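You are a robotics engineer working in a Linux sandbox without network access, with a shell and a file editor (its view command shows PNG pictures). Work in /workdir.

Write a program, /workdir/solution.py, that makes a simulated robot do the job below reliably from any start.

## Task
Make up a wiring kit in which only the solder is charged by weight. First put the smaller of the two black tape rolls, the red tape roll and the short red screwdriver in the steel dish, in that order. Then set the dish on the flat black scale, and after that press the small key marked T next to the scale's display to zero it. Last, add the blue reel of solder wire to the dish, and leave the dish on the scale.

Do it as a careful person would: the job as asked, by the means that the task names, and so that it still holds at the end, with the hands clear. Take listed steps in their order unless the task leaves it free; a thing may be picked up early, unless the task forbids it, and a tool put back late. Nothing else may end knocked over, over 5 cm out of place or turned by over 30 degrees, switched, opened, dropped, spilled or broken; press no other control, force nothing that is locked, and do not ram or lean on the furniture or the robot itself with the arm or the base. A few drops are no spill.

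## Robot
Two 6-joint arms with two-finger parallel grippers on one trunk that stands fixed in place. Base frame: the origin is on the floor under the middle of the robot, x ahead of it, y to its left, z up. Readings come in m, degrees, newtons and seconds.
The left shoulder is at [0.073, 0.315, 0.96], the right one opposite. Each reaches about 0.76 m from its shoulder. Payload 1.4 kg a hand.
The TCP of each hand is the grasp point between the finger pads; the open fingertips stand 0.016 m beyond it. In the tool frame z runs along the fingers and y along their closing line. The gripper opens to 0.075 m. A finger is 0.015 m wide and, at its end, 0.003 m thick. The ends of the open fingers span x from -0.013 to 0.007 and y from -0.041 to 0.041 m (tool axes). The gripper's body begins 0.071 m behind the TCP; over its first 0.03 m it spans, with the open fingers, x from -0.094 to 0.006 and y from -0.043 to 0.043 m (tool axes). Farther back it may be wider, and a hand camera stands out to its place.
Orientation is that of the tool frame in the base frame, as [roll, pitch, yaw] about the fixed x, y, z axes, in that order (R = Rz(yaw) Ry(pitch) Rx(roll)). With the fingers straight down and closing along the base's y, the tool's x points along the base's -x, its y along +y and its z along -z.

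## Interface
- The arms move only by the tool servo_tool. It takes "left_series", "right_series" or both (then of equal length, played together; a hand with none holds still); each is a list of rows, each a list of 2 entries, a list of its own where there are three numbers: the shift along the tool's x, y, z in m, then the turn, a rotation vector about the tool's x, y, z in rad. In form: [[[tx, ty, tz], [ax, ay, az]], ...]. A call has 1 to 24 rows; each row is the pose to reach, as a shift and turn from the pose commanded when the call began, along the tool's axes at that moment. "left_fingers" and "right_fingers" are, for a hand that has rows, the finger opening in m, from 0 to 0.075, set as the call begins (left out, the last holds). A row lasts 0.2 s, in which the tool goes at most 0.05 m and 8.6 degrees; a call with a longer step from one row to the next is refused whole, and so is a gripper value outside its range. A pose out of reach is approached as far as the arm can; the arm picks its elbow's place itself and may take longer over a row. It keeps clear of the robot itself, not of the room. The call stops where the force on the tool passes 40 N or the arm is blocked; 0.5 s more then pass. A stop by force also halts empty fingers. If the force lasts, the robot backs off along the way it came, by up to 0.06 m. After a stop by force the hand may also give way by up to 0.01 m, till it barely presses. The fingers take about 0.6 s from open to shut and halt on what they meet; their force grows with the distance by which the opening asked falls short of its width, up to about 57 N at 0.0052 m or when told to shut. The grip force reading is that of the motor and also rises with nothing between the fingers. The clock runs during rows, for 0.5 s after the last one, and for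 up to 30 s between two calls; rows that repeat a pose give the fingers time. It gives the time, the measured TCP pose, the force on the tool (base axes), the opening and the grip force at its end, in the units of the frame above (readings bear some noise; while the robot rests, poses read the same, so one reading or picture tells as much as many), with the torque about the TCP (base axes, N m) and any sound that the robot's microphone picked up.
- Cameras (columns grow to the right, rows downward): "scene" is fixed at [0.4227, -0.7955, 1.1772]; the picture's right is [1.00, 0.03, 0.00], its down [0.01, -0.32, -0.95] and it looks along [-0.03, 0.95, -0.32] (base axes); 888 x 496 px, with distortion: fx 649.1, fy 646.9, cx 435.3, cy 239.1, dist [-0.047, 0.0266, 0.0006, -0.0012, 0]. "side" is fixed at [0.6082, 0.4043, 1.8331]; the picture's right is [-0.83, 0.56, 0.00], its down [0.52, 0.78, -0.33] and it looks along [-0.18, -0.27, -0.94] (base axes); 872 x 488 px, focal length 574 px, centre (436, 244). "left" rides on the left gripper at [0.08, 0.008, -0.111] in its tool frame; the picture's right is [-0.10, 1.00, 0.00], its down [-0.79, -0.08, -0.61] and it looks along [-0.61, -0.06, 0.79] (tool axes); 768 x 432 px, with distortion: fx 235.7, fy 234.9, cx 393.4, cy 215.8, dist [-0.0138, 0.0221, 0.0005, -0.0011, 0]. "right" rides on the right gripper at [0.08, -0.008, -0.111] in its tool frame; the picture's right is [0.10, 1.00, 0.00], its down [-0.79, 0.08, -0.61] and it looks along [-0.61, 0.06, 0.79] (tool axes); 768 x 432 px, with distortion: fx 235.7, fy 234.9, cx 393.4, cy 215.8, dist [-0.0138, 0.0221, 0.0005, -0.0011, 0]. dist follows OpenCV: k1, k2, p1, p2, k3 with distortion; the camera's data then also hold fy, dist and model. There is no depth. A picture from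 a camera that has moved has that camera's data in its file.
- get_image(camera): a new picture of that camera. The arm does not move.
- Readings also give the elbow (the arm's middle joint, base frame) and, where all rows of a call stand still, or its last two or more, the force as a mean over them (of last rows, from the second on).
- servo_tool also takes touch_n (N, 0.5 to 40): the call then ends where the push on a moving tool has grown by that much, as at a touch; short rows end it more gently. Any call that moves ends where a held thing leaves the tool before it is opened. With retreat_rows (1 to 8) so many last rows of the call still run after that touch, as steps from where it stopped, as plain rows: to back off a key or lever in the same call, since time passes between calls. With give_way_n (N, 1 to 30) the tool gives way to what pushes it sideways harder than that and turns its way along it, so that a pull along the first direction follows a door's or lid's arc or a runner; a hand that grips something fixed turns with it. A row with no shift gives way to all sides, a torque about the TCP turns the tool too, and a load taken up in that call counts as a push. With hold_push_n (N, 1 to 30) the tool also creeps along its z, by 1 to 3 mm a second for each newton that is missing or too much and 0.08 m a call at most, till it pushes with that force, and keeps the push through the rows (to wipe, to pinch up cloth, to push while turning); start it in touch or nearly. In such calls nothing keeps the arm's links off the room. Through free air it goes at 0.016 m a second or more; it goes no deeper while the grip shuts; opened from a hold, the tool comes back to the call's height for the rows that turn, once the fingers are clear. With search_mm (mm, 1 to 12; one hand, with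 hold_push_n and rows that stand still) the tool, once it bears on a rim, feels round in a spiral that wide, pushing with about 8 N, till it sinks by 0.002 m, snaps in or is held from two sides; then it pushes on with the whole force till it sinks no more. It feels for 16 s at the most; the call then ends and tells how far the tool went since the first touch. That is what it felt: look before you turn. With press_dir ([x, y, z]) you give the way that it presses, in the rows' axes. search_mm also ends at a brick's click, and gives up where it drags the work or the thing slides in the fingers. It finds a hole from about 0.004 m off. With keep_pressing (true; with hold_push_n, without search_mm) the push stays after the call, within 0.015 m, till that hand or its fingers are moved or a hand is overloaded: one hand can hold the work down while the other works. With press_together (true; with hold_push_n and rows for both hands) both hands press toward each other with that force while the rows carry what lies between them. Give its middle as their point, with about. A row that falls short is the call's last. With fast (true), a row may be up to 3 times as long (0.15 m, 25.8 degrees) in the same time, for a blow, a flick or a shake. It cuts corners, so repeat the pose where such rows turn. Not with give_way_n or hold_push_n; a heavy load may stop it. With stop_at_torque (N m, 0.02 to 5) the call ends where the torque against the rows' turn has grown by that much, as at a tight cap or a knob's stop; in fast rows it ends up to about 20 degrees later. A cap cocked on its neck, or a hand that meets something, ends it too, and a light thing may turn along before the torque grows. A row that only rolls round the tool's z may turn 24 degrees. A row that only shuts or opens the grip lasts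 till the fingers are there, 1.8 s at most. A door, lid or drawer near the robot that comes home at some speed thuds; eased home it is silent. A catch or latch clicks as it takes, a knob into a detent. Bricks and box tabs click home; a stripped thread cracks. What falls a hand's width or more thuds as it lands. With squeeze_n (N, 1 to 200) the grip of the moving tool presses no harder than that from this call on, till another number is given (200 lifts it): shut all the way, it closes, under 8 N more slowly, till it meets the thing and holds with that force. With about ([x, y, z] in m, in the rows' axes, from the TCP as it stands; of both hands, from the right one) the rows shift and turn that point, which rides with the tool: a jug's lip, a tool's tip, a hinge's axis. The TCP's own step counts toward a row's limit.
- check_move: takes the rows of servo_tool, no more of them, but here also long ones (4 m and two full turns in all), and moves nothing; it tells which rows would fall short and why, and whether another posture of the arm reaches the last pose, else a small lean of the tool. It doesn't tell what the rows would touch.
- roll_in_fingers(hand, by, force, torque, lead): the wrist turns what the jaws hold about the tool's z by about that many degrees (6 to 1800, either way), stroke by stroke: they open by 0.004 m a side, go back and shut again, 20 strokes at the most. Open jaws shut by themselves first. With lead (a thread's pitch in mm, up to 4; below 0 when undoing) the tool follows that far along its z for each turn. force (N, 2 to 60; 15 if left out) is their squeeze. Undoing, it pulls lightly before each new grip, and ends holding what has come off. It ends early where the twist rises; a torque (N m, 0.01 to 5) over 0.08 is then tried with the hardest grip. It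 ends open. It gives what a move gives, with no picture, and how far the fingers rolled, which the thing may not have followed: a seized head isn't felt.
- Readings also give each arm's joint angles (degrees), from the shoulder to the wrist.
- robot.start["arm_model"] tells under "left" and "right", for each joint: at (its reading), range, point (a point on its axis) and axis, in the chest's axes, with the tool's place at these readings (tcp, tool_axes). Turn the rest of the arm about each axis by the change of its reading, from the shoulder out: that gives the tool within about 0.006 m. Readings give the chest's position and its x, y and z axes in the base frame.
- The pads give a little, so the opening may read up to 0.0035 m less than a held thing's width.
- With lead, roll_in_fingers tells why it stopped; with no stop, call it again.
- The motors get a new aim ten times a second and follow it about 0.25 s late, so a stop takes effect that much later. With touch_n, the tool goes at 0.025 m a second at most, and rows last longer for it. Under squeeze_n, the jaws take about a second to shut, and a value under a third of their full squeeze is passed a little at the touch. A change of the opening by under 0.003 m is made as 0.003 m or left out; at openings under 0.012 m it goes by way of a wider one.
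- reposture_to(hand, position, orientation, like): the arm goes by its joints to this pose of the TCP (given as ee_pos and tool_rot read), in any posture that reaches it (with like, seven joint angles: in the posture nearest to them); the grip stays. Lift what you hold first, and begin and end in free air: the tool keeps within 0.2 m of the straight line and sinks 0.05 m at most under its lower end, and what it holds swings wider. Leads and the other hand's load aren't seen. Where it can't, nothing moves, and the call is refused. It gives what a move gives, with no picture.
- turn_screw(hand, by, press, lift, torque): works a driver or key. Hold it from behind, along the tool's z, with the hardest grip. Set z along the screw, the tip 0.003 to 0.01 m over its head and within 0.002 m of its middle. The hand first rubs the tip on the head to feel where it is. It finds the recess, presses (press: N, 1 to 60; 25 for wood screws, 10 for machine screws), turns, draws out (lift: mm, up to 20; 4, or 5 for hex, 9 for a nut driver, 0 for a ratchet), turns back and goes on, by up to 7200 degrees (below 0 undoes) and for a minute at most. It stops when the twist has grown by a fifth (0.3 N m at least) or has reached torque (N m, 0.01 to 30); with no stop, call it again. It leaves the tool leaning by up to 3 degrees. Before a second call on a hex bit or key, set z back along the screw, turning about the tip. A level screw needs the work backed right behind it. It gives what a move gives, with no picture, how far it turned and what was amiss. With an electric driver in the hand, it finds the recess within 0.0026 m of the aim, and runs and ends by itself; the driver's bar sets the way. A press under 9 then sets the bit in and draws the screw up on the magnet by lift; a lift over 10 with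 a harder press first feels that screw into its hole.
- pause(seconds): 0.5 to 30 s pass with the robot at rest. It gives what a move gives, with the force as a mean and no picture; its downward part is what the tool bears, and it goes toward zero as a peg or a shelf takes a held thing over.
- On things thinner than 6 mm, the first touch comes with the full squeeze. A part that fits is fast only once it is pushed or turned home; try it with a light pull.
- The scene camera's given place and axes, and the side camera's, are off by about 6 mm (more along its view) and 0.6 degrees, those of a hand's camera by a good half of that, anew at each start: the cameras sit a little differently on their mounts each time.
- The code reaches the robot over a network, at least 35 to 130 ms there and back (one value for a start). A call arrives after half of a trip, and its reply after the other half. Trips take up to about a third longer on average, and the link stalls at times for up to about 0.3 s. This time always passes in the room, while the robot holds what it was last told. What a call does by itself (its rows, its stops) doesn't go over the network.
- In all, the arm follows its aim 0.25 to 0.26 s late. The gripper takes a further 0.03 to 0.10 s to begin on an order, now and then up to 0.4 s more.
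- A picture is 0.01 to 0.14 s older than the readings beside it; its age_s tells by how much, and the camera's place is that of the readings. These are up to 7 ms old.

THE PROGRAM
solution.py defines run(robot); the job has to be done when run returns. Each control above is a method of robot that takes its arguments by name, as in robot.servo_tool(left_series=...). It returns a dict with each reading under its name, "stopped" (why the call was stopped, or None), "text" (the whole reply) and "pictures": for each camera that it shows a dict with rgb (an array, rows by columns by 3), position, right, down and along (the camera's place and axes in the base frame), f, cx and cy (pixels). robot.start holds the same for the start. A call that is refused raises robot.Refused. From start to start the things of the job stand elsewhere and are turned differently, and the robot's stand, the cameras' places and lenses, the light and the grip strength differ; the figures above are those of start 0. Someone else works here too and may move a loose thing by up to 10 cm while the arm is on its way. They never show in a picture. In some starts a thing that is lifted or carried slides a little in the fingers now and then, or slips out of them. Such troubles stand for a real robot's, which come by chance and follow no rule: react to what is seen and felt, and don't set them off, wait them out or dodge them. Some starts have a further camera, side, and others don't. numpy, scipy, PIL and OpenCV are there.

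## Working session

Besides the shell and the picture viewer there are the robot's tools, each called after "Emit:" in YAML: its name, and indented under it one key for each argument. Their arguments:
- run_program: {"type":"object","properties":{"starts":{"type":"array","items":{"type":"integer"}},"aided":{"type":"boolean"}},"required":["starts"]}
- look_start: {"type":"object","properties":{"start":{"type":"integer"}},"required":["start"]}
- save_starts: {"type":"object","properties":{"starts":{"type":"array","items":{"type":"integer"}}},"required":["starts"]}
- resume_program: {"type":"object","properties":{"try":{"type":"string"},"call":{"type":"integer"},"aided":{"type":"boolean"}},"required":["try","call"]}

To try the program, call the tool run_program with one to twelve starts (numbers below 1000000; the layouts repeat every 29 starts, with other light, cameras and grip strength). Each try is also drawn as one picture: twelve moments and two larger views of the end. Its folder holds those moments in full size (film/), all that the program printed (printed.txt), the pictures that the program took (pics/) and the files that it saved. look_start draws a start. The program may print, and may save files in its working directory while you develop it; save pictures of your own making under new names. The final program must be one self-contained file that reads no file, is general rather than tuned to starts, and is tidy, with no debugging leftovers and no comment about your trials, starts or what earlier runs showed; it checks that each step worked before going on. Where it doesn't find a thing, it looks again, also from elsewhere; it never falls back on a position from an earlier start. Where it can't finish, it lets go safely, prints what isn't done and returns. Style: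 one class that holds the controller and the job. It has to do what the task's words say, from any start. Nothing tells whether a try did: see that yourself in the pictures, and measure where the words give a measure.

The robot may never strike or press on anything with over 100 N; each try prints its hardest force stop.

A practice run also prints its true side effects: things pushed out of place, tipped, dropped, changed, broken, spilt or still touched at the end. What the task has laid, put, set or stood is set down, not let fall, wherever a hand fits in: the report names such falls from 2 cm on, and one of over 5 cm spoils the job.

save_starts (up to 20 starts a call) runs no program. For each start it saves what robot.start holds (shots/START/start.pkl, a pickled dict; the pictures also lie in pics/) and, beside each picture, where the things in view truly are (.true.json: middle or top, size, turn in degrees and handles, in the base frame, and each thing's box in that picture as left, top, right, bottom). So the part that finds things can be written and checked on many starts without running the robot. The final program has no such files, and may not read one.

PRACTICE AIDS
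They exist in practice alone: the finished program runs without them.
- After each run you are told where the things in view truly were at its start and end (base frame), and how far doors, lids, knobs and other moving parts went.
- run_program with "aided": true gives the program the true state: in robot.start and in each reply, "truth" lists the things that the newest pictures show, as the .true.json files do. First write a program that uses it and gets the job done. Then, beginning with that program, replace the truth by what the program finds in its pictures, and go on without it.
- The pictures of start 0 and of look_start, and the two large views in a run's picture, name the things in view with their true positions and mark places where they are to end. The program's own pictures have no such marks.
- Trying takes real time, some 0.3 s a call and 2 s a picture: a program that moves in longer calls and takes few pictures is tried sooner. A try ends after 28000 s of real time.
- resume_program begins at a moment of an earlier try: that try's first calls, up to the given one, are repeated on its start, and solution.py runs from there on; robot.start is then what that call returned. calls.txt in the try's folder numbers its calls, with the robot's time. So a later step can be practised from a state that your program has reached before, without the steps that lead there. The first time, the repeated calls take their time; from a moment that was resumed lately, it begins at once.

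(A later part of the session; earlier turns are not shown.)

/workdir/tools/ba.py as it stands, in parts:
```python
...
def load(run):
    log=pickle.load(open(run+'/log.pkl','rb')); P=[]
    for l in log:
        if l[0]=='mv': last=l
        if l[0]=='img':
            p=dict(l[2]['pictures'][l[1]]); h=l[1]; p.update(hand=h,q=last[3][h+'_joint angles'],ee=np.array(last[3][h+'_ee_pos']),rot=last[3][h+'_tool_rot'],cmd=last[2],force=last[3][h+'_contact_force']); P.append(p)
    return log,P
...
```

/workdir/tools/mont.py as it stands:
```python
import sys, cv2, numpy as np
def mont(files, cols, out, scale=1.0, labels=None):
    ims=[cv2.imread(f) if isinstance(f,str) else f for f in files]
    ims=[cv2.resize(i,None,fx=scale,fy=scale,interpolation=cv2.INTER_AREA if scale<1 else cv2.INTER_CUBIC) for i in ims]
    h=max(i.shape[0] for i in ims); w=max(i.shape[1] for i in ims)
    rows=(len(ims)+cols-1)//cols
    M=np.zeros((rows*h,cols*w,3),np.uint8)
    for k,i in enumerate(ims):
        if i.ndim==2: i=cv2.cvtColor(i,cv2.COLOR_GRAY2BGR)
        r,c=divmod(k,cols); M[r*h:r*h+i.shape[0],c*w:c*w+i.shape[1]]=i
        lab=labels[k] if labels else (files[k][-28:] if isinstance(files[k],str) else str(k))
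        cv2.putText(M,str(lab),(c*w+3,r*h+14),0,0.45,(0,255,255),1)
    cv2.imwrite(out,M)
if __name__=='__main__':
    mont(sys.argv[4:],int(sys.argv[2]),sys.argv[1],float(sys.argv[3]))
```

View /workdir/view/a.png

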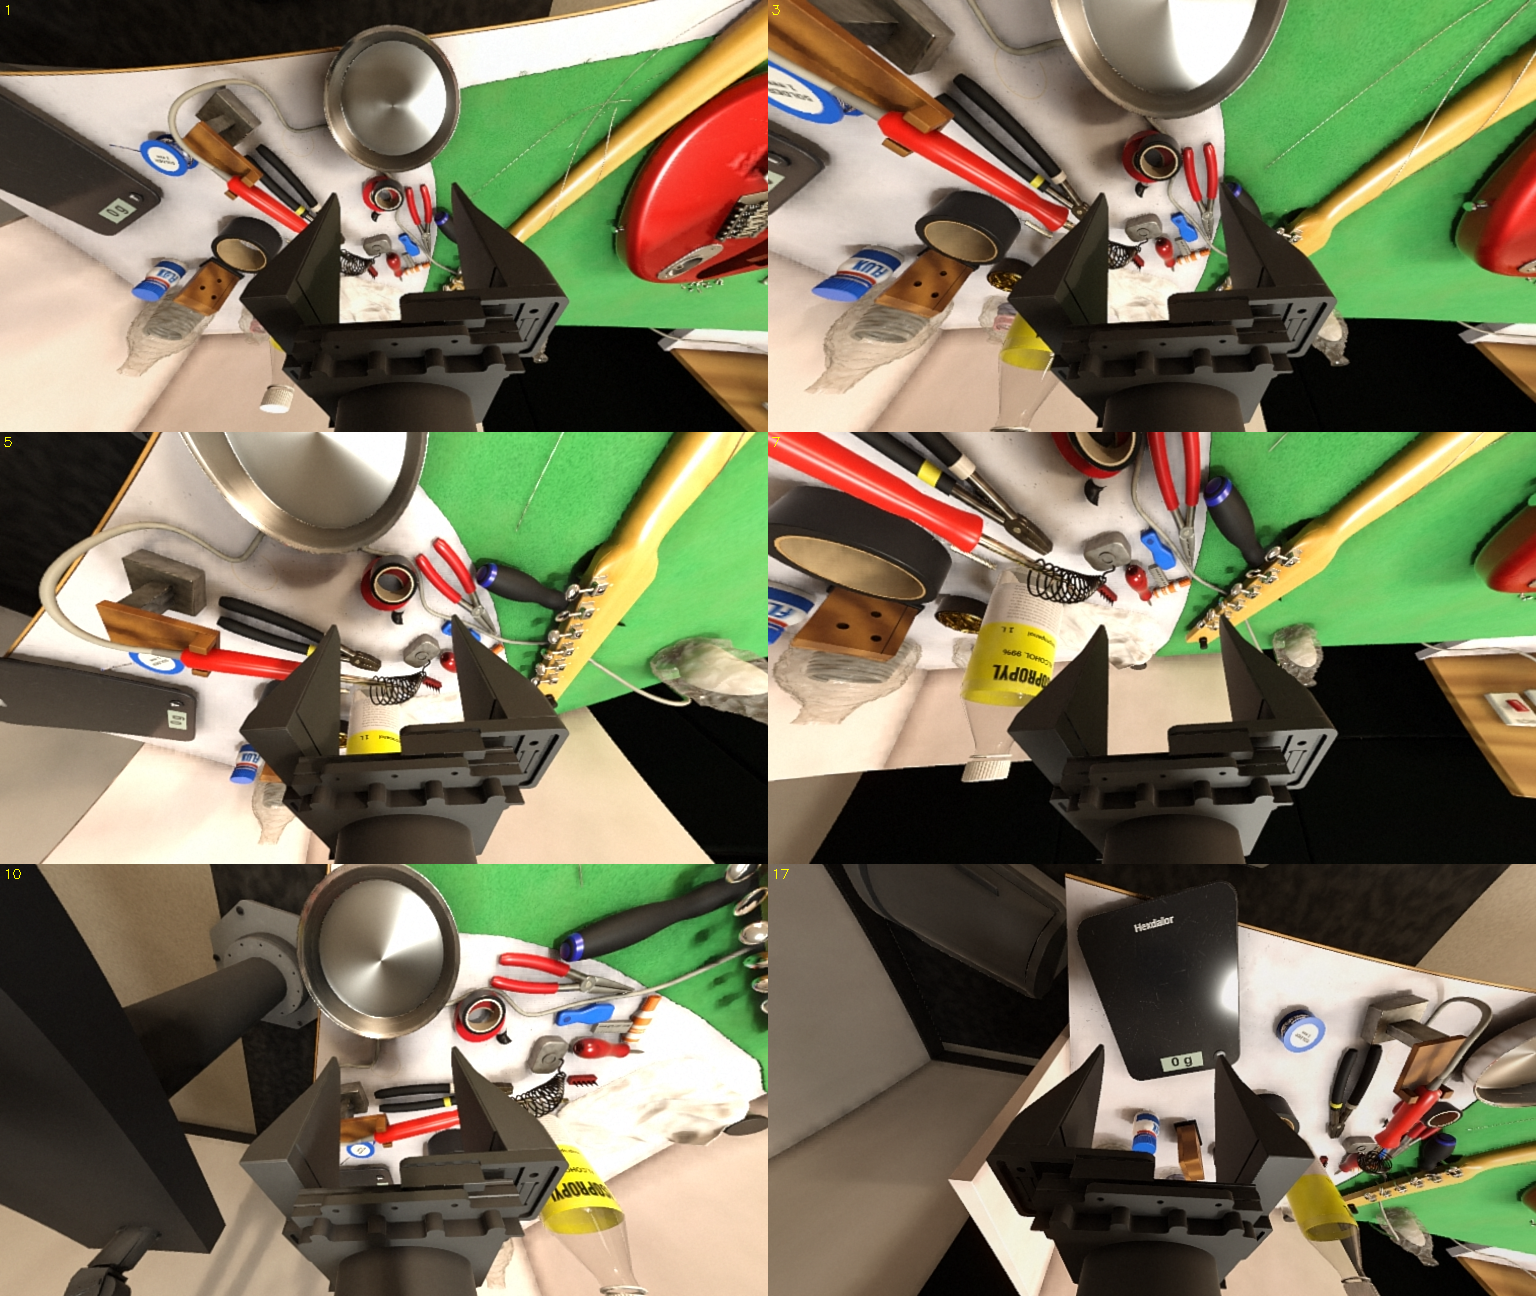

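```bash
cd /workdir; df -h . | tail -1; cat tools/tips.py; python3 - <<'E'
import pickle,numpy as np
np.set_printoptions(linewidth=200,suppress=True,precision=4)
d=pickle.load(open('shots/0/start.pkl','rb'))
print(d.keys())
for k,v in d['arm_model']['left'].items(): print(k,np.array(v) if k!='note' else v)
p=d['pictures']['left']; print({k:v for k,v in p.items() if k!='rgb'})
print(d['chest position'] if 'chest position' in d else None)
E
cat runs/006_start0/calls.txt | head -8; ls runs/006_start0 runs/006_start0/pics
```

```text
/dev/vda        252G  1.8G   80G   3% /
import sys; sys.path.insert(0,'/workdir/tools')
from ba import *; from mont import mont; import glob
np.set_printoptions(linewidth=200,suppress=True,precision=1)
ims=[]
for run in ['runs/005_start0','runs/005_start7','runs/004_start2','runs/004_start3','runs/004_start9']:
  for h in ('left','right'):
    F=sorted(glob.glob(f'{run}/pics/*_{h}.png'))
    if len(F)<5: continue
    A=np.array([cv2.imread(f).max(2) for f in F]).astype('float32'); m=np.percentile(A,80,axis=0)
    ims.append(cv2.resize(m[165:250,310:480].astype('uint8'),None,fx=4,fy=4,interpolation=cv2.INTER_CUBIC))
mont(ims,2,'view/a.png')
dict_keys(['stopped', 'text', 'time_s', 'left_ee_pos', 'left_tool_rot', 'left_contact_force', 'left_ft_torque', 'left_finger_gap', 'left_gripper_force', 'left_joint angles', 'left_elbow', 'right_ee_pos', 'right_tool_rot', 'right_contact_force', 'right_ft_torque', 'right_finger_gap', 'right_gripper_force', 'right_joint angles', 'right_elbow', 'chest position', 'chest axes', 'pictures', 'arm_model'])
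at [-48.58   3.26   0.    98.38  77.96  90.51 -48.44]
range [[-148.  173.]
 [ -88.  118.]
 [   0.    0.]
 [   2.  175.]
 [ -88.   88.]
 [   2.  178.]
 [-118.  118.]]
point [[ 0.06    0.3    -0.0409]
 [ 0.0732  0.315   0.    ]
 [ 0.0732  0.315   0.    ]
 [ 0.0832  0.3262  0.2636]
 [ 0.2499  0.5153  0.2729]
 [ 0.2764  0.5453  0.1992]
 [ 0.2502  0.5161  0.1636]]
axis [[ 0.      0.     -1.    ]
 [-0.7499  0.6615  0.    ]
 [ 0.      0.      0.    ]
 [-0.7499  0.6615  0.    ]
 [-0.7499  0.6615  0.    ]
 [ 0.6615  0.7499  0.007 ]
 [ 0.0021 -0.0112  0.9999]]
slides [False False False False False False False]
tcp [0.2059 0.5174 0.0327]
tool_axes [[-1.     -0.0025  0.002 ]
 [-0.0025  0.9999  0.0112]
 [-0.0021  0.0112 -0.9999]]
{'position': array([0.1255, 0.5251, 1.1037]), 'right': array([0.0956, 0.9954, 0.0105]), 'down': array([ 0.7888, -0.0822,  0.6091]), 'along': array([ 0.6071, -0.0499, -0.793 ]), 'f': 235.7, 'cx': 393.4, 'cy': 215.8, 'fy': 234.9, 'dist': array([-0.0138,  0.0221,  0.0005, -0.0011,  0.    ]), 'model': 'radial', 'age_s': 0.029}
[0.0001, 0.0001, 0.96]
1 1.4 s reposture_to
2 2.6 s reposture_to
3 5.5 s servo_tool
4 6.7 s servo_tool
5 7.6 s servo_tool
6 8.4 s servo_tool
7 9.2 s servo_tool
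8 10.0 s servo_tool
runs/006_start0:
calls.txt
film
film.png
log.pkl
out.txt
pics
printed.txt
solution.py

runs/006_start0/pics:
000_left.json
000_left.png
000_right.json
000_right.png
000_scene.json
000_scene.png
000_side.json
000_side.png
031_left.json
031_left.png
034_left.json
034_left.png
036_left.json
036_left.png
063_right.json
063_right.png
065_right.json
065_right.png
```

```bash
mkdir -p /workdir/src; cd /workdir/src
cat > a_geometry.py <<'E'
# ---------------------------------------------------------------- geometry

def unit(v):
    return v / np.maximum(norm(v, axis=-1, keepdims=True), 1e-12)


def skew(v):
    return np.cross(np.eye(3), v[..., None, :])


def make_pose(rotation, position):
    """4 x 4 poses from rotation matrices and positions; both may be stacks."""
    position = np.asarray(position, float)
    pose = np.zeros(np.broadcast_shapes(rotation.shape[:-2], position.shape[:-1]) + (4, 4))
    pose[..., :3, :3], pose[..., :3, 3], pose[..., 3, 3] = rotation, position, 1
    return pose


def tool_pose(position, heading, lean=0, tilt=0):
    """Fingers down, their tips leaning out along the heading and tilted across it (degrees)."""
    angles = np.stack(np.broadcast_arrays(heading, 180 - np.asarray(lean), tilt), -1)
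    rotation = Rotation.from_euler("ZYX", angles.reshape(-1, 3), degrees=True).as_matrix()
    return make_pose(rotation.reshape(angles.shape + (3,)), position)


def shifted(pose, shift):
    return make_pose(pose[..., :3, :3], pose[..., :3, 3] + shift)


def difference(pose, other):
    """Shift and turn (base axes) that lead from other to pose."""
    turn = pose[..., :3, :3] @ np.swapaxes(other[..., :3, :3], -1, -2)
    turn = Rotation.from_matrix(turn.reshape(-1, 3, 3)).as_rotvec().reshape(turn.shape[:-1])
    return np.concatenate([pose[..., :3, 3] - other[..., :3, 3], turn], -1)


def nudged(pose, step):
    """The pose after a shift and turn as difference() gives them."""
    turn = Rotation.from_rotvec(step[..., 3:].reshape(-1, 3)).as_matrix()
    turn = turn.reshape(step.shape[:-1] + (3, 3))
    return make_pose(turn @ pose[..., :3, :3], pose[..., :3, 3] + step[..., :3])


def blend(start, end, share):
    return nudged(start, share * difference(end, start))


def transform(pose, points):
    return points @ np.swapaxes(pose[..., :3, :3], -1, -2) + pose[..., None, :3, 3]


def direction(degrees):
    angle = np.radians(degrees)
    return np.stack([np.cos(angle), np.sin(angle), np.zeros_like(angle)], -1)


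def bearing(vector):
    return np.degrees(np.arctan2(vector[..., 1], vector[..., 0]))


def wrapped(degrees):
    return (degrees + 180) % 360 - 180


def lattice(*axes):
    """All combinations of the values, one row each."""
    return np.stack(np.meshgrid(*axes, indexing="ij"), -1).reshape(-1, len(axes)).astype(float)


# -------------------------------------------------------------- kinematics

def read_arm(model, chest):
    """The six real joints of an arm as twists in the base frame."""
    points = transform(chest, np.array(model["point"])[JOINTS])
    axes = unit(np.array(model["axis"])[JOINTS] @ chest[:3, :3].T)
    twists = np.zeros((6, 4, 4))
    twists[:, :3, :3], twists[:, :3, 3] = skew(axes), np.cross(points, axes)
    tool = make_pose(Rotation.from_matrix(np.transpose(model["tool_axes"])).as_matrix(), model["tcp"])
    return Record(points=points, axes=axes, twists=twists, tool=chest @ tool,
                  zero=np.radians(model["at"])[JOINTS], limits=np.radians(model["range"])[JOINTS])


def forward(arm, angles):
    """Tool pose, joint axes and joint points at these angles."""
    pose = np.broadcast_to(np.eye(4), angles.shape[:-1] + (4, 4))
    axes, points = [], []
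    for joint, twist in enumerate(arm.twists):
        axes.append(pose[..., :3, :3] @ arm.axes[joint])
        points.append(pose[..., :3, :3] @ arm.points[joint] + pose[..., :3, 3])
        turn = (angles[..., joint] - arm.zero[joint])[..., None, None]
        pose = pose @ (np.eye(4) + np.sin(turn) * twist + (1 - np.cos(turn)) * twist @ twist)
    return pose @ arm.tool, np.stack(axes, -2), np.stack(points, -2)


def inverse(arm, poses):
    """Joint angles for the poses, and the degrees left to the nearest limit (below 0: out of reach)."""
    angles = np.zeros(poses.shape[:-2] + (6,)) + np.radians([0, 40, 80, 40, 90, 0])
    azimuth = bearing(poses[..., :3, 3] - arm.points[0])
    angles[..., 0] = -np.radians(azimuth)
    angles[..., 5] = np.radians(wrapped(bearing(poses[..., :3, 1]) - 90 - azimuth))
    for _ in range(12):
        pose, axes, points = forward(arm, angles)
        error = difference(poses, pose) * [1, 1, 1, 0.2, 0.2, 0.2]
        rows = np.concatenate([np.cross(axes, pose[..., None, :3, 3] - points), 0.2 * axes], -1)
        step = np.linalg.solve(rows @ np.swapaxes(rows, -1, -2) + 1e-5 * np.eye(6), rows @ error[..., None])[..., 0]
        step /= np.maximum(1, np.abs(step).max(-1, keepdims=True) / 0.5)
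        angles = np.clip(angles + step, *arm.limits.T)
    margin = np.degrees(np.minimum(angles - arm.limits[:, 0], arm.limits[:, 1] - angles).min(-1))
    miss = norm(error, axis=-1)
    return angles, np.where(miss < 0.001, margin, -1000 * miss)


def joint_errors(arm, angles, errors):
    """How far the joints truly stand from their readings: an offset each, and sag under the arm's weight."""
    pose, axes, points = forward(arm, angles)
    forearm = 0.3 * points[..., 2, :] + 0.7 * points[..., 3, :]
    hand = 0.6 * points[..., 5, :] + 0.4 * pose[..., :3, 3]
    levers = np.stack([forearm] * 3 + [hand] * 3, -2) - points
    return errors[:6] + errors[6:12] * np.cross(axes, levers)[..., 2]


def true_tool(arm, angles, reading, errors):
    """Where the tool truly is when it reads so."""
    actual = forward(arm, angles + joint_errors(arm, angles, errors))[0]
    return actual @ np.linalg.inv(forward(arm, angles)[0]) @ reading


def true_camera(arm, view, errors):
    mount = nudged(view.mount, errors[12:])
    return true_tool(arm, view.angles, view.reading, errors) @ mount


E
cat > b_camera.py <<'E'
# ----------------------------------------------------------------- cameras

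def project(view, points):
    """Pixels of points of the base frame; far outside the picture for points behind the camera."""
    local = (points - view.pose[:3, 3]) @ view.pose[:3, :3]
    depth = np.maximum(local[..., 2], 1e-4)
    x, y = np.clip(local[..., 0] / depth, -3, 3), np.clip(local[..., 1] / depth, -3, 3)
    k1, k2, p1, p2, k3 = view.dist
    r2 = x * x + y * y
    radial = 1 + r2 * (k1 + r2 * (k2 + r2 * k3))
    bent = np.stack([x * radial + 2 * p1 * x * y + p2 * (r2 + 2 * x * x),
                     y * radial + 2 * p2 * x * y + p1 * (r2 + 2 * y * y)], -1)
    return bent * np.diag(view.lens)[:2] + view.lens[:2, 2]


def sight_lines(view, pixels):
    """Unit rays through the pixels, in the camera's axes."""
    flat = cv2.undistortPointsIter(np.array(pixels, float).reshape(-1, 1, 2), view.lens, view.dist,
                                   None, None, (cv2.TERM_CRITERIA_COUNT, 20, 0))[:, 0]
    return unit(np.c_[flat, np.ones(len(flat))])


def sample(image, pixels):
    """The image's values at a two-dimensional array of pixels; 0 outside it."""
    return cv2.remap(image, pixels.astype(np.float32), None, cv2.INTER_LINEAR)


def plane_grid(low, high, step, height):
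    """Points of a level plane; x grows along the rows and y along the columns."""
    x, y = np.meshgrid(np.arange(low[0], high[0], step), np.arange(low[1], high[1], step))
    return np.stack([x, y, np.full_like(x, height)], -1)


def gripper_outline(views):
    """Mask of the open gripper, which is what stays dark in all pictures of one hand, and its two tips."""
    glow = np.percentile([view.rgb.max(2) for view in views], 80, axis=0).astype(np.float32)
    view, tips = views[0], []
    for side in (-1, 1):
        expected = project(Record(pose=view.mount, lens=view.lens, dist=view.dist), FINGERTIP * [1, side, 1])
        left, top = expected.astype(int) - 22
        patch = cv2.resize(glow[top:top + 45, left:left + 45], None, fx=4, fy=4, interpolation=cv2.INTER_CUBIC)
        dark = patch < (np.percentile(patch, 3) + np.median(patch)) / 2
        labels = ndimage.label(dark)[0]
        rows, columns = np.nonzero(labels == np.bincount(labels[-1][dark[-1]], minlength=2).argmax())
        end = rows <= rows.min() + 4
        tips.append([left + (columns[end].mean() - 1.5) / 4, top + (rows[end].mean() - 1.5) / 4])
    return glow, np.array(tips)


def find_features(view, height):
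    """SIFT features of the picture as seen from straight above, so that all views can be compared."""
    centre = view.pose[:3, 3]
    above = centre[2] - height
    step = 0.7 * above / view.lens[0, 0]
    grid = plane_grid(centre - 1.9 * above - 0.05, centre + 1.9 * above + 0.05, step, height)
    pixels = project(view, grid)
    plan = sample(cv2.cvtColor(view.rgb, cv2.COLOR_RGB2GRAY), pixels)
    usable = cv2.erode(sample(view.clear, pixels), np.ones((9, 9)))
    keys, looks = cv2.SIFT_create(2000, contrastThreshold=0.015).detectAndCompute(plan, np.uint8(usable > 0.99))
    if not keys:
        return Record(places=np.zeros((0, 3)), rays=np.zeros((0, 3)), looks=np.zeros((0, 128)))
    places = grid[0, 0] + np.array([[*np.subtract(key.pt, 0.25), 0] for key in keys]) * step
    return Record(places=places, rays=sight_lines(view, project(view, places)),
                  looks=np.sqrt(looks / looks.sum(1, keepdims=True)))


def match_features(one, other):
    """Index pairs of features that look alike and fit one motion of the camera."""
    none = np.zeros((0, 2), int)
    if min(len(one.places), len(other.places)) < 15:
        return none
    likeness = one.looks @ other.looks.T
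    likeness[cdist(one.places, other.places) > 0.12] = 0
    first, second = np.arange(len(likeness)), likeness.argmax(1)
    best, mutual = likeness.max(1), likeness.argmax(0)[second] == first
    likeness[first, second] = 0
    pairs = np.c_[first, second][mutual & (1 - best < 0.64 * (1 - likeness.max(1)))]
    if len(pairs) < 15:
        return none
    flat = [rays[:, :2] / rays[:, 2:] for rays in (one.rays[pairs[:, 0]], other.rays[pairs[:, 1]])]
    fits = cv2.findEssentialMat(*flat, np.eye(3), cv2.USAC_MAGSAC, 0.999, 0.005)[1]
    return pairs[fits.ravel() > 0] if fits is not None and fits.sum() >= 15 else none


def link_features(features):
    """For every feature, numbered through all pictures: its picture and its landmark (-1: none)."""
    starts = np.cumsum([0] + [len(found.places) for found in features])
    links = np.concatenate([match_features(features[i], features[j]) + [starts[i], starts[j]]
                            for i in range(len(features)) for j in range(i)])
    graph = sparse.coo_matrix((np.ones(len(links)), links.T), shape=(starts[-1], starts[-1]))
    group = sparse.csgraph.connected_components(graph, directed=False)[1]
    picture = np.repeat(np.arange(len(features)), np.diff(starts))
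    sightings = np.bincount(group)
    sound = (sightings > 1) & (sightings == np.bincount(np.unique(np.c_[group, picture], axis=0)[:, 0]))
    return picture, np.where(sound, np.cumsum(sound) - 1, -1)[group]


def ray_misfit(poses, rays, points):
    """Angles between rays and their points, in units of the pixel noise, with their slopes for camera and point."""
    offsets = points - poses[..., :3, 3]
    towards, seen = unit(offsets), (poses[..., :3, :3] @ rays[..., None])[..., 0]
    by_point = (np.eye(3) - towards[:, :, None] * towards[:, None, :]) / norm(offsets, axis=1)[:, None, None]
    by_camera = np.concatenate([-by_point, skew(seen)], 2)
    return (towards - seen) / RAY_NOISE, by_camera / RAY_NOISE, by_point / RAY_NOISE


def block_matrix(blocks, columns, count):
    """Sparse matrix with one block in each block row."""
    rows, height, width = blocks.shape
    return sparse.bsr_matrix((blocks, columns, np.arange(rows + 1)), shape=(rows * height, count * width)).tocsr()


def slopes(function, at):
    value = function(at)
    return value, np.transpose([(function(at + step) - value) / 1e-6 for step in 1e-6 * np.eye(len(at))])


E
cat > ../tools/hook.py <<'E'
# development only: records every call of the robot
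import pickle, time, numpy as np
class Recorder:
    def __init__(s,robot):
        s._r=robot; s.Refused=robot.Refused; s.start=robot.start; s.log=[('start',{},robot.start)]; s.truth={}
        s._see(robot.start); s.out=open('log.txt','w'); s.t0=time.time()
    def _see(s,r):
        for t in r.get('truth') or []:
            n=t['name']
            if n=='insulating tape': n='black tape' if t['size'][0]<0.05 else 'red tape'
            s.truth[n]=dict(t,call=len(s.log)-1)
    def note(s,*a): print(f'[{len(s.log)-1} {time.time()-s.t0:.0f}s]',*a,file=s.out,flush=True)
    def __getattr__(s,name):
        f=getattr(s._r,name)
        def g(**k):
            r=f(**k); s.log.append((name,k,r)); s._see(r); return r
        return g
    def save(s):
        L=[]
        for n,k,r in s.log:
            r=dict(r); r['pictures']={c:{a:b for a,b in p.items() if a!='rgb'} for c,p in (r.get('pictures') or {}).items()}; L.append((n,k,r))
        pickle.dump(L,open('log.pkl','wb'))
def load(run):
    import cv2
    L=pickle.load(open(run+'/log.pkl','rb'))
    for i,(n,k,r) in enumerate(L):
        for c,p in r['pictures'].items():
            im=cv2.imread(f'{run}/pics/{i:03d}_{c}.png')
            if im is not None: p['rgb']=im[...,::-1].copy()
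    return L
class Replay:
    class Refused(Exception): pass
    class End(BaseException): pass
    def __init__(s,run,stop=None):
        s.L=load(run); s.start=s.L[0][2]; s.i=0; s.stop=stop or len(s.L)-1; s.truth={}; s.log=[0]; s._see(s.start)
    _see=Recorder._see
    def note(s,*a): print(f'[{s.i}]',*a)
    def __getattr__(s,name):
        if name.startswith('_'): raise AttributeError(name)
        def g(**k):
            if s.i>=s.stop: raise Replay.End
            s.i+=1; s.log.append(0); n,_,r=s.L[s.i]; assert n==name,(s.i,n,name); s._see(r); return r
        return g
E
cd ..; python3 - <<'E'
import numpy as np, pickle, time
src='''
from types import SimpleNamespace as Record
import cv2, numpy as np
from numpy.linalg import norm
from scipy import ndimage, sparse
from scipy.spatial.transform import Rotation
JOINTS=[0,1,3,4,5,6]
'''+open('src/a_geometry.py').read()
exec(src)
np.set_printoptions(linewidth=200,suppress=True,precision=1)
d=pickle.load(open('shots/0/start.pkl','rb'))
chest=make_pose(np.transpose(d['chest axes']),d['chest position'])
arms={h:read_arm(d['arm_model'][h],chest) for h in ('left','right')}
S=[(0.34,0.46,0.98,10,0,0),(0.43,0.38,0.96,-25,6,10),(0.40,0.30,0.96,-70,0,-10),(0.50,0.33,0.99,0,22,0),(0.55,0.27,1.00,-15,32,-8),(0.41,0.22,0.96,55,0,10),(0.30,0.22,0.97,-5,-8,0),(0.42,0.12,0.98,-10,12,-10),(0.42,0.02,0.97,-50,24,0),(0.34,0.08,0.96,-90,5,-8)]
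for h,sg in (('left',1),('right',-1)):
  for s in S:
    P=tool_pose([s[0],sg*s[1],s[2]],sg*s[3],s[4],sg*s[5]); q,m=inverse(arms[h],P); print(h,s,np.degrees(q),m.round(1))
# reach vs elbow angle
for x in (0.6,0.65,0.68,0.7,0.71,0.72,0.73):
    q,m=inverse(arms['left'],tool_pose([x,0.3,0.775],0,42)); print(x,np.degrees(q),m.round(1))
t=time.time(); g=lattice(np.arange(-90,90,3),np.arange(0,50,1)); q,m=inverse(arms['left'],tool_pose([0.5,0.3,0.8],g[:,0],g[:,1])); print(len(g),time.time()-t,(m>0).mean())
E
```

```text
left (0.34, 0.46, 0.98, 10, 0, 0) [-27.4  20.4  80.4  79.2  90.  -17.4] 8.8
left (0.43, 0.38, 0.96, -25, 6, 10) [-13.2  34.1  64.5  83.   78.5 -38.8] 5.0
left (0.4, 0.3, 0.96, -70, 0, -10) [  8.9  10.8  98.1  62.4  94.8 -61.5] 25.6
left (0.5, 0.33, 0.99, 0, 22, 0) [-4.1 27.5 68.2 62.3 88.5 -3.8] 25.7
left (0.55, 0.27, 1.0, -15, 32, -8) [ 5.2 28.8 67.2 51.2 92.7 -8.3] 36.8
left (0.41, 0.22, 0.96, 55, 0, 10) [ 4.5 15.3 92.5 63.6 84.9 59.8] 24.4
left (0.3, 0.22, 0.97, -5, -8, 0) [15.6 12.4 95.  80.5 88.5 10.6] 7.5
left (0.42, 0.12, 0.98, -10, 12, -10) [ 30.   32.2  62.6  77.3 103.5  20.1] 10.7
left (0.42, 0.02, 0.97, -50, 24, 0) [ 37.1  29.   70.9  56.6  84.8 -11.8] 31.4
left (0.34, 0.08, 0.96, -90, 5, -8) [ 44.2  16.3  90.2  64.2  92.  -45.6] 23.8
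right (0.34, 0.46, 0.98, 10, 0, 0) [-27.4  20.5  80.3  79.2  90.  -17.4] 8.8
right (0.43, 0.38, 0.96, -25, 6, 10) [-13.1  34.1  64.4  83.   78.5 -38.8] 5.0
right (0.4, 0.3, 0.96, -70, 0, -10) [  8.9  10.8  98.1  62.4  94.8 -61.5] 25.6
right (0.5, 0.33, 0.99, 0, 22, 0) [-4.1 27.6 68.2 62.3 88.5 -3.8] 25.7
right (0.55, 0.27, 1.0, -15, 32, -8) [ 5.2 28.9 67.1 51.2 92.7 -8.3] 36.8
right (0.41, 0.22, 0.96, 55, 0, 10) [ 4.4 15.3 92.4 63.6 84.9 59.8] 24.4
right (0.3, 0.22, 0.97, -5, -8, 0) [15.6 12.4 95.  80.5 88.5 10.5] 7.5
right (0.42, 0.12, 0.98, -10, 12, -10) [ 30.   32.2  62.6  77.3 103.5  20.1] 10.7
right (0.42, 0.02, 0.97, -50, 24, 0) [ 37.1  29.   70.9  56.6  84.8 -11.8] 31.4
right (0.34, 0.08, 0.96, -90, 5, -8) [ 44.2  16.3  90.3  64.2  92.  -45.6] 23.8
0.6 [-0.  47.2 94.8 -4.  90.   0. ] 70.8
0.65 [-0.  56.8 75.8  5.4 90.   0. ] 61.2
0.68 [-0.  64.  61.4 12.6 90.   0. ] 54.0
0.7 [-0.  70.2 48.8 19.  90.   0. ] 46.8
0.71 [-0.  74.3 40.5 23.2 90.   0. ] 38.5
0.72 [-0.  80.4 28.  29.5 90.   0. ] 26.0
0.73 [-0.  81.6 25.9 30.5 90.   0. ] -10.2
3000 0.34067392349243164 1.0
```

```bash
cd /workdir/src
cat > 0_head.py <<'E'
"""Make up a wiring kit: fill the dish, set it on the scale, zero the scale, add the solder."""
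from types import SimpleNamespace as Record

import cv2
import numpy as np
from numpy.linalg import norm
from scipy import ndimage, optimize, sparse
from scipy.spatial.distance import cdist
from scipy.spatial.transform import Rotation

# The robot. Lengths are in metres.
SIDES = {"left": 1, "right": -1}
JOINTS = [0, 1, 3, 4, 5, 6]                     # the readings' third angle belongs to no joint
STRAIGHT_ELBOW = np.radians(14)
OPEN = 0.075
FINGERTIP = np.array([0.0, 0.038, 0.016])       # of the open gripper, in the tool frame
UP = np.array([0.0, 0.0, 1.0])

# Expected spreads: joint offsets, joint sag, shift and turn of the camera on its mount; one pose; one ray.
ERROR_SPREAD = np.r_[np.radians([2.5] * 6 + [8] * 6), [0.004] * 3, np.radians([0.4] * 3)]
POSE_SPREAD = np.r_[[0.001] * 3, np.radians([0.15] * 3)]
RAY_NOISE = 0.0017

# Poses of the left tool (x, y, z, heading, lean, tilt); the right one's are their mirror images.
PARKED = (0.24, 0.47, 1.0, 30, 0, 0)
SURVEY = [(0.34, 0.46, 0.98, 10, 3, 0), (0.42, 0.38, 0.97, -25, 9, 10), (0.40, 0.30, 0.97, -70, 0, -10),
          (0.50, 0.30, 1.01, 0, 24, 0), (0.55, 0.24, 1.01, -15, 34, -8), (0.41, 0.22, 0.97, 55, 0, 10),
          (0.29, 0.22, 0.97, -5, -6, 0), (0.42, 0.12, 0.98, -10, 14, -10), (0.42, 0.02, 0.97, -50, 24, 0),
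          (0.34, 0.08, 0.97, -90, 5, -8)]
NOMINAL_BENCH = 0.76                            # first guess of its height, measured in the survey


E
python3 - <<'E'
s=open('a_geometry.py').read()
s=s.replace('''    return Record(points=points, axes=axes, twists=twists, tool=chest @ tool,
                  zero=np.radians(model["at"])[JOINTS], limits=np.radians(model["range"])[JOINTS])''','''    limits = np.radians(model["range"])[JOINTS]
    limits[2, 0] = STRAIGHT_ELBOW
    return Record(points=points, axes=axes, twists=twists, tool=chest @ tool, limits=limits,
                  zero=np.radians(model["at"])[JOINTS])''')
open('a_geometry.py','w').write(s)
E
cat > f_motion.py <<'E'
class WiringKit:
    """The controller and the job."""

    def __init__(self, robot):
        self.robot, self.reply = robot, robot.start
        chest = make_pose(np.transpose(self.reply["chest axes"]), self.reply["chest position"])
        self.arms = {}
        for hand in SIDES:
            arm = self.arms[hand] = read_arm(self.reply["arm_model"][hand], chest)
            arm.command = self.reading(hand)
            arm.mount = np.linalg.inv(arm.command) @ camera_pose(self.reply["pictures"][hand])
            arm.errors, arm.residual = np.zeros(18), np.zeros(6)
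        self.bench = NOMINAL_BENCH

    # ---------------------------------------------------------------- motion

    def reading(self, hand):
        rotation = Rotation.from_euler("xyz", self.reply[hand + "_tool_rot"], degrees=True)
        return make_pose(rotation.as_matrix(), self.reply[hand + "_ee_pos"])

    def angles(self, hand):
        return np.radians(self.reply[hand + "_joint angles"])[JOINTS]

    def gap(self, hand):
        return self.reply[hand + "_finger_gap"]

    def tool(self, hand):
        """Where the tool truly is."""
        arm = self.arms[hand]
        return nudged(true_tool(arm, self.angles(hand), self.reading(hand), arm.errors), arm.residual)

    def reading_for(self, hand, poses):
        """What the tool reads when it truly is at these poses."""
        arm = self.arms[hand]
        poses = nudged(poses, -arm.residual)
        angles = inverse(arm, poses)[0]
        read = forward(arm, angles - joint_errors(arm, angles, arm.errors))[0]
        return read @ np.linalg.inv(forward(arm, angles)[0]) @ poses

    def servo(self, hand, commands, speed, **options):
        """Lead the commanded pose through these poses, easing in and out. False if the arm was stopped."""
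        arm = self.arms[hand]
        corners = np.concatenate([[arm.command], commands])
        legs = difference(corners[1:], corners[:-1])
        marks = np.r_[0, np.cumsum(np.maximum(norm(legs[:, :3], axis=1), 0.35 * norm(legs[:, 3:], axis=1)) + 1e-9)]
        count = int(1.25 * marks[-1] / (0.2 * speed)) + 1
        time = np.arange(1, count + 1) / count
        place = np.interp(marks[-1] * (time - 0.25 * np.sin(2 * np.pi * time) / (2 * np.pi)), marks, range(len(marks)))
        leg = np.minimum(place.astype(int), len(legs) - 1)
        rows = nudged(corners[leg], legs[leg] * (place - leg)[:, None])
        for batch in np.array_split(rows, -(-count // 24)):
            steps = difference(batch, arm.command).reshape(-1, 2, 3) @ arm.command[:3, :3]
            self.reply = self.robot.servo_tool(**{hand + "_series": steps.tolist()}, **options)
            if self.reply["stopped"]:
                arm.command = self.reading(hand)
                return False
            arm.command = self.reading(hand) if "out of reach" in self.reply["text"] else batch[-1]
        return True

    def move(self, hand, *poses, speed=0.15, **options):
        """Move the true tool along straight lines through the poses."""
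        corners = [self.tool(hand), *poses]
        path = [blend(start, end, share) for start, end in zip(corners, poses) for share in (1 / 3, 2 / 3, 1)]
        return self.servo(hand, self.reading_for(hand, np.array(path)), speed, **options)

    def preset(self, hand, x, y, z, heading, lean, tilt):
        side = SIDES[hand]
        return tool_pose([x, side * y, z], side * heading, lean, side * tilt)

    def park(self, hand):
        self.move(hand, self.preset(hand, *PARKED), speed=0.18)

    # ----------------------------------------------------------- calibration

    def picture(self, hand):
        """A picture from the hand's camera, with its pose as far as it is known."""
        arm = self.arms[hand]
        shot = self.robot.get_image(camera=hand)["pictures"][hand]
        lens = np.array([[shot["f"], 0, shot["cx"]], [0, shot.get("fy", shot["f"]), shot["cy"]], [0, 0, 1]])
        view = Record(hand=hand, rgb=np.asarray(shot["rgb"], np.uint8), lens=lens, mount=arm.mount,
                      dist=np.array(shot.get("dist", [0] * 5), float), angles=self.angles(hand),
                      reading=camera_pose(shot) @ np.linalg.inv(arm.mount))
        view.pose = true_camera(arm, view, arm.errors)
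        return view

    def survey(self):
        """Picture the bench from both hands."""
        views = []
        self.park("right")
        for hand, arm in self.arms.items():
            own = []
            for preset in SURVEY:
                self.move(hand, self.preset(hand, *preset), speed=0.18)
                own.append(self.picture(hand))
            self.park(hand)
            arm.clear, tips = gripper_outline(own)
            arm.tips = sight_lines(own[0], tips)
            for view in own:
                view.clear = arm.clear
            views += own
        return views

    def model_misfit(self, views, errors):
        """How badly these arm errors explain the cameras' poses and the fingertips, in units of the spreads."""
        misfits, extras = [], []
        for (hand, arm), own in zip(self.arms.items(), errors.reshape(2, -1)):
            mine = [view for view in views if view.hand == hand]
            stack = Record(mount=arm.mount, angles=np.array([view.angles for view in mine]),
                           reading=np.array([view.reading for view in mine]))
            misfits.append(difference(np.array([view.pose for view in mine]), true_camera(arm, stack, own)) / POSE_SPREAD)
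            tips = FINGERTIP * [[1, -1, 1], [1, 1, 1]]
            extras += [own / ERROR_SPREAD, TIP_WEIGHT * ray_misfit(nudged(arm.mount, own[12:]), arm.tips, tips)[0]]
        return np.concatenate([part.ravel() for part in misfits + extras])

    def calibrate(self, views):
        """Fit the cameras' poses, the landmarks that they share and the errors of both arms together."""
        features = [find_features(view, self.bench) for view in views]
        picture, landmark = link_features(features)
        used = landmark >= 0
        picture, landmark = picture[used], landmark[used]
        rays, places, looks = (np.concatenate([getattr(found, key) for found in features])[used]
                               for key in ("rays", "places", "looks"))
        count, size = landmark.max() + 1, 6 * len(views)
        points, errors = np.zeros((count, 3)), np.zeros(36)
        points[landmark] = places
        for turn in range(36):
            poses = np.array([view.pose for view in views])
            misfit, by_camera, by_point = ray_misfit(poses[picture], rays, points[landmark])
            weight = (1 + (norm(misfit, axis=1) / max(1.4, 40 * 0.8 ** turn)) ** 2)[:, None, None] ** -0.5
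            by_camera, by_point, weighted = by_camera * weight, by_point * weight, (misfit * weight[:, 0]).ravel()
            firmness = np.tile((10 + 1e5 * 0.6 ** turn) * np.eye(3), (count, 1, 1))
            np.add.at(firmness, landmark, np.swapaxes(by_point, 1, 2) @ by_point)
            give = block_matrix(np.linalg.inv(firmness), np.arange(count), count)
            by_camera = block_matrix(by_camera, picture, len(views) + 6)
            by_point = block_matrix(by_point, landmark, count)
            coupling, pull = by_camera.T @ by_point, by_point.T @ weighted
            model, by_error = slopes(lambda trial: self.model_misfit(views, trial), errors)
            by_model = np.c_[np.eye(len(model), size) / np.tile(POSE_SPREAD, len(views)), by_error]
            normal = (by_camera.T @ by_camera - coupling @ give @ coupling.T).toarray() + by_model.T @ by_model
            step = -np.linalg.solve(normal, by_camera.T @ weighted - coupling @ (give @ pull) + by_model.T @ model)
            points -= (give @ (pull + coupling.T @ step)).reshape(-1, 3)
            errors += step[size:]
            for view, pose in zip(views, nudged(poses, step[:size].reshape(-1, 6))):
                view.pose = pose
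        for arm, own in zip(self.arms.values(), errors.reshape(2, -1)):
            arm.errors = own
        fits = norm(misfit, axis=1) < 2.5
        fits &= np.bincount(landmark[fits], minlength=count)[landmark] >= 3
        self.landmarks = Record(points=points[landmark[fits]], looks=looks[fits])

    def look(self, hand):
        """A picture whose pose is fixed by the landmarks in it; this also corrects the arm's model here."""
        arm, view = self.arms[hand], self.picture(hand)
        view.clear, expected = arm.clear, view.pose
        found, marks = find_features(view, self.bench), self.landmarks
        towards = unit(marks.points - expected[:3, 3]) @ expected[:3, :3]
        likeness = (found.looks @ marks.looks.T) * (found.rays @ towards.T > np.cos(0.06))
        alike = likeness.max(1) > 0.9
        rays, points = found.rays[alike], marks.points[likeness.argmax(1)[alike]]
        for turn in range(15):
            misfit, by_camera, _ = ray_misfit(view.pose, rays, points)
            weight = 0.5 / (1 + (norm(misfit, axis=1) / max(2.5, 20 * 0.75 ** turn)) ** 2)[:, None, None]
            rows = np.r_[(by_camera * weight).reshape(-1, 6), np.diag(0.5 / POSE_SPREAD)]
            misfits = np.r_[(misfit * weight[:, 0]).ravel(), difference(view.pose, expected) * 0.5 / POSE_SPREAD]
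            view.pose = nudged(view.pose, -np.linalg.lstsq(rows, misfits, rcond=None)[0])
        to_tool = np.linalg.inv(nudged(arm.mount, arm.errors[12:]))
        arm.residual = difference(view.pose @ to_tool, expected @ to_tool)
        view.support = int((norm(misfit, axis=1) < 3).sum())
        return view

E
python3 - <<'E'
s=open('b_camera.py').read()
s=s.replace('''def project(view, points):''','''def camera_pose(shot):
    axes = np.transpose([shot["right"], shot["down"], shot["along"]])
    return make_pose(Rotation.from_matrix(axes).as_matrix(), shot["position"])


def project(view, points):''')
s=s.replace('''    return glow, np.array(tips)''','''    labels = ndimage.label(ndimage.binary_closing(glow < 0.55 * np.median(glow[:150]), iterations=2))[0]
    body = ndimage.binary_fill_holes(np.pad(labels == labels[-60, int(view.lens[0, 2])], ((0, 1), (0, 0)), constant_values=True))
    return np.float32(~ndimage.binary_dilation(body[:-1], iterations=3)), np.array(tips)''')
open('b_camera.py','w').write(s)
E
cat > ../build.py <<'E'
"""build.py [experiment.py]: solution.py = parts (+ recorder and experiment)"""
import sys, glob
src=''.join(open(f).read() for f in sorted(glob.glob('/workdir/src/*.py')))
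open('/workdir/core.py','w').write(src)
if len(sys.argv)>1:
    if sys.argv[1]=='-': sys.exit()
    src+='\n\nimport sys; sys.path.insert(0,"/workdir/tools")\nfrom hook import Recorder\n'+open(sys.argv[1]).read()
open('/workdir/solution.py','w').write(src)
E
echo "TIP_WEIGHT = 0.0" >> 0_head.py; echo >> 0_head.py
mkdir -p ../exp; cat > ../exp/e1.py <<'E'
def run(robot):
    R=Recorder(robot)
    try:
        k=WiringKit(R); views=k.survey(); R.note('survey')
        k.calibrate(views); R.note('calibrated',len(k.landmarks.points))
        T=R.truth
        def hover(h,name,back,up,dh,lean):
            c=np.array(T[name]['centre']); az=bearing(c-k.arms[h].points[0])+dh
            for l in range(lean,60,3):
                P=tool_pose(c+UP*up-back*direction(az),az,l)
                if inverse(k.arms[h],P)[1]>8: break
            k.move(h,P); v=k.look(h); R.note(name,l,v.support,(k.arms[h].residual*[1e3,1e3,1e3,57,57,57]).round(1))
        hover('left','steel parts dish',-0.03,0.16,0,0)
        hover('left','black tape',0.03,0.10,0,15)
        hover('left','black tape',0.02,0.055,0,20)
        hover('left','black tape',0.0,0.11,-25,15)
        hover('left','short screwdriver',0.08,0.13,-15,25)
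        hover('left','short screwdriver',0.06,0.10,-10,35)
        hover('left','steel parts dish',-0.03,0.17,30,0)
        k.park('left')
        hover('right','kitchen scale',0.0,0.19,20,0)
        hover('right','solder reel',0.0,0.14,0,0)
        hover('right','solder reel',0.02,0.07,-10,5)
        hover('right','kitchen scale tare button',0.02,0.10,0,10)
        hover('right','kitchen scale',0.03,0.19,20,0)
    finally: R.save()
E
cd ..; python3 build.py exp/e1.py; python3 -c "import solution"
```

```text
(no output)
```

Emit:
run_program:
  starts: [0]
  aided: true

```text
start 0: the program ran to its end; ended at 141 s after 70 calls; force stops 0; side effects: none; picture: runs/007_start0/film.png
truly, at the start (base frame, m): insulating tape middle [0.543, 0.308, 0.786], turned -90.0 degrees; steel parts dish middle [0.424, 0.327, 0.783], turned -92.0 degrees; insulating tape middle [0.552, 0.295, 0.768], turned -90.0 degrees; short screwdriver middle [0.732, 0.303, 0.77], turned -99.0 degrees; kitchen scale middle [0.462, -0.168, 0.769], turned 115.0 degrees; kitchen scale tare button middle [0.517, -0.082, 0.779], slid to -0.0 (shut 0.0, open 0.002); solder reel middle [0.458, 0.009, 0.783], turned -106.0 degrees; handle rest middle [0.439, 0.13, 0.808], turned -152.0 degrees; guitar string middle [0.501, 0.509, 0.767]; guitar string middle [0.502, 0.577, 0.777]; soldering iron middle [0.559, 0.195, 0.837], turned 28.0 degrees; slip-joint pliers handle middle [0.545, 0.146, 0.768], turned to 0.0 degrees (shut 0.0, open 28.0); guitar string middle [0.543, 0.591, 0.776]; guitar string middle [0.488, 0.753, 0.815]; slip-joint pliers middle [0.555, 0.172, 0.768], turned -155.0 degrees; guitar string middle [0.491, 0.757, 0.813]
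truly, at the end (base frame, m): insulating tape middle [0.543, 0.308, 0.786], turned -90.0 degrees; steel parts dish middle [0.424, 0.327, 0.783], turned -92.0 degrees; insulating tape middle [0.552, 0.295, 0.768], turned -90.0 degrees; short screwdriver middle [0.732, 0.303, 0.77], turned -99.0 degrees; kitchen scale middle [0.462, -0.168, 0.769], turned 115.0 degrees; kitchen scale tare button middle [0.517, -0.082, 0.779], slid to -0.0 (shut 0.0, open 0.002); solder reel middle [0.458, 0.009, 0.783], turned -106.0 degrees; lid middle [0.692, -0.159, 0.824], turned -155.0 degrees; flux jar middle [0.692, -0.159, 0.794], turned -155.0 degrees; drilling block middle [0.716, -0.069, 0.802], turned -152.0 degrees; string offcut middle [0.464, 0.588, 0.763]; cloth tape middle [0.629, 0.046, 0.784], turned -90.0 degrees; guitar string middle [0.501, 0.509, 0.767]; handle rest middle [0.439, 0.13, 0.808], turned -152.0 degrees; guitar string middle [0.502, 0.577, 0.777]; guitar string middle [0.543, 0.591, 0.776]
truly, parts that move: kitchen scale tare button slides from 0 (shut) to 2 (open) mm: -0 at the start, -0 to -0 on the way, -0 at the end; slip-joint pliers handle turns from 0 (shut) to 28 (open) degrees: 0 at the start, 0 to 0 on the way, 0 at the end; long-nose pliers handle turns from 0 (shut) to 28 (open) degrees: -0 at the start, -0 to -0 on the way, -0 at the end; sixth tuner key turns from 0 (shut) to 360 (open) degrees: -0 at the start, -0 to -0 on the way, -0 at the end; fourth tuner key turns from 0 (shut) to 360 (open) degrees: -0 at the start, -0 to -0 on the way, -0 at the end; third tuner key turns from 0 (shut) to 360 (open) degrees: -0 at the start, -0 to -0 on the way, -0 at the end
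```

```bash
cd /workdir; cat runs/007_start0/log.txt; python3 tools/mont.py view/a.png 4 0.5 $(ls runs/007_start0/pics/*.png | sed -n '5,36p')
```

```text
[45 133s] survey
[45 157s] calibrated 1570
[47 189s] steel parts dish 3 114 [-0.5  0.5 -0.5 -0.1  0.2  0. ]
[49 196s] black tape 15 58 [-0.1  0.8 -0.4  0.1 -0.1  0.1]
[51 203s] black tape 20 25 [-0.1  1.   0.5 -0.1 -0.   0.1]
[53 211s] black tape 15 62 [-1.1  0.5 -1.2  0.   0.1  0.1]
[55 219s] short screwdriver 34 22 [-1.6 -1.6 -1.3 -0.   0.1 -0.2]
[57 225s] short screwdriver 35 20 [-1.8  0.8 -2.3  0.1  0.2  0.1]
[59 237s] steel parts dish 3 47 [-0.5 -0.9 -0.6 -0.1  0.2 -0.3]
[62 254s] kitchen scale 9 43 [ 0.4 -0.6 -0.2 -0.1  0.1 -0.1]
[64 264s] solder reel 15 80 [ 0.5 -0.2 -0.9 -0.   0.1  0. ]
[66 269s] solder reel 5 38 [-0.8 -0.2 -1.6 -0.1  0.1  0.1]
[68 274s] kitchen scale tare button 10 35 [-1.4  0.6 -1.3  0.   0.   0.2]
[70 279s] kitchen scale 3 41 [-0.3  1.4 -0.7  0.   0.1  0.2]
```

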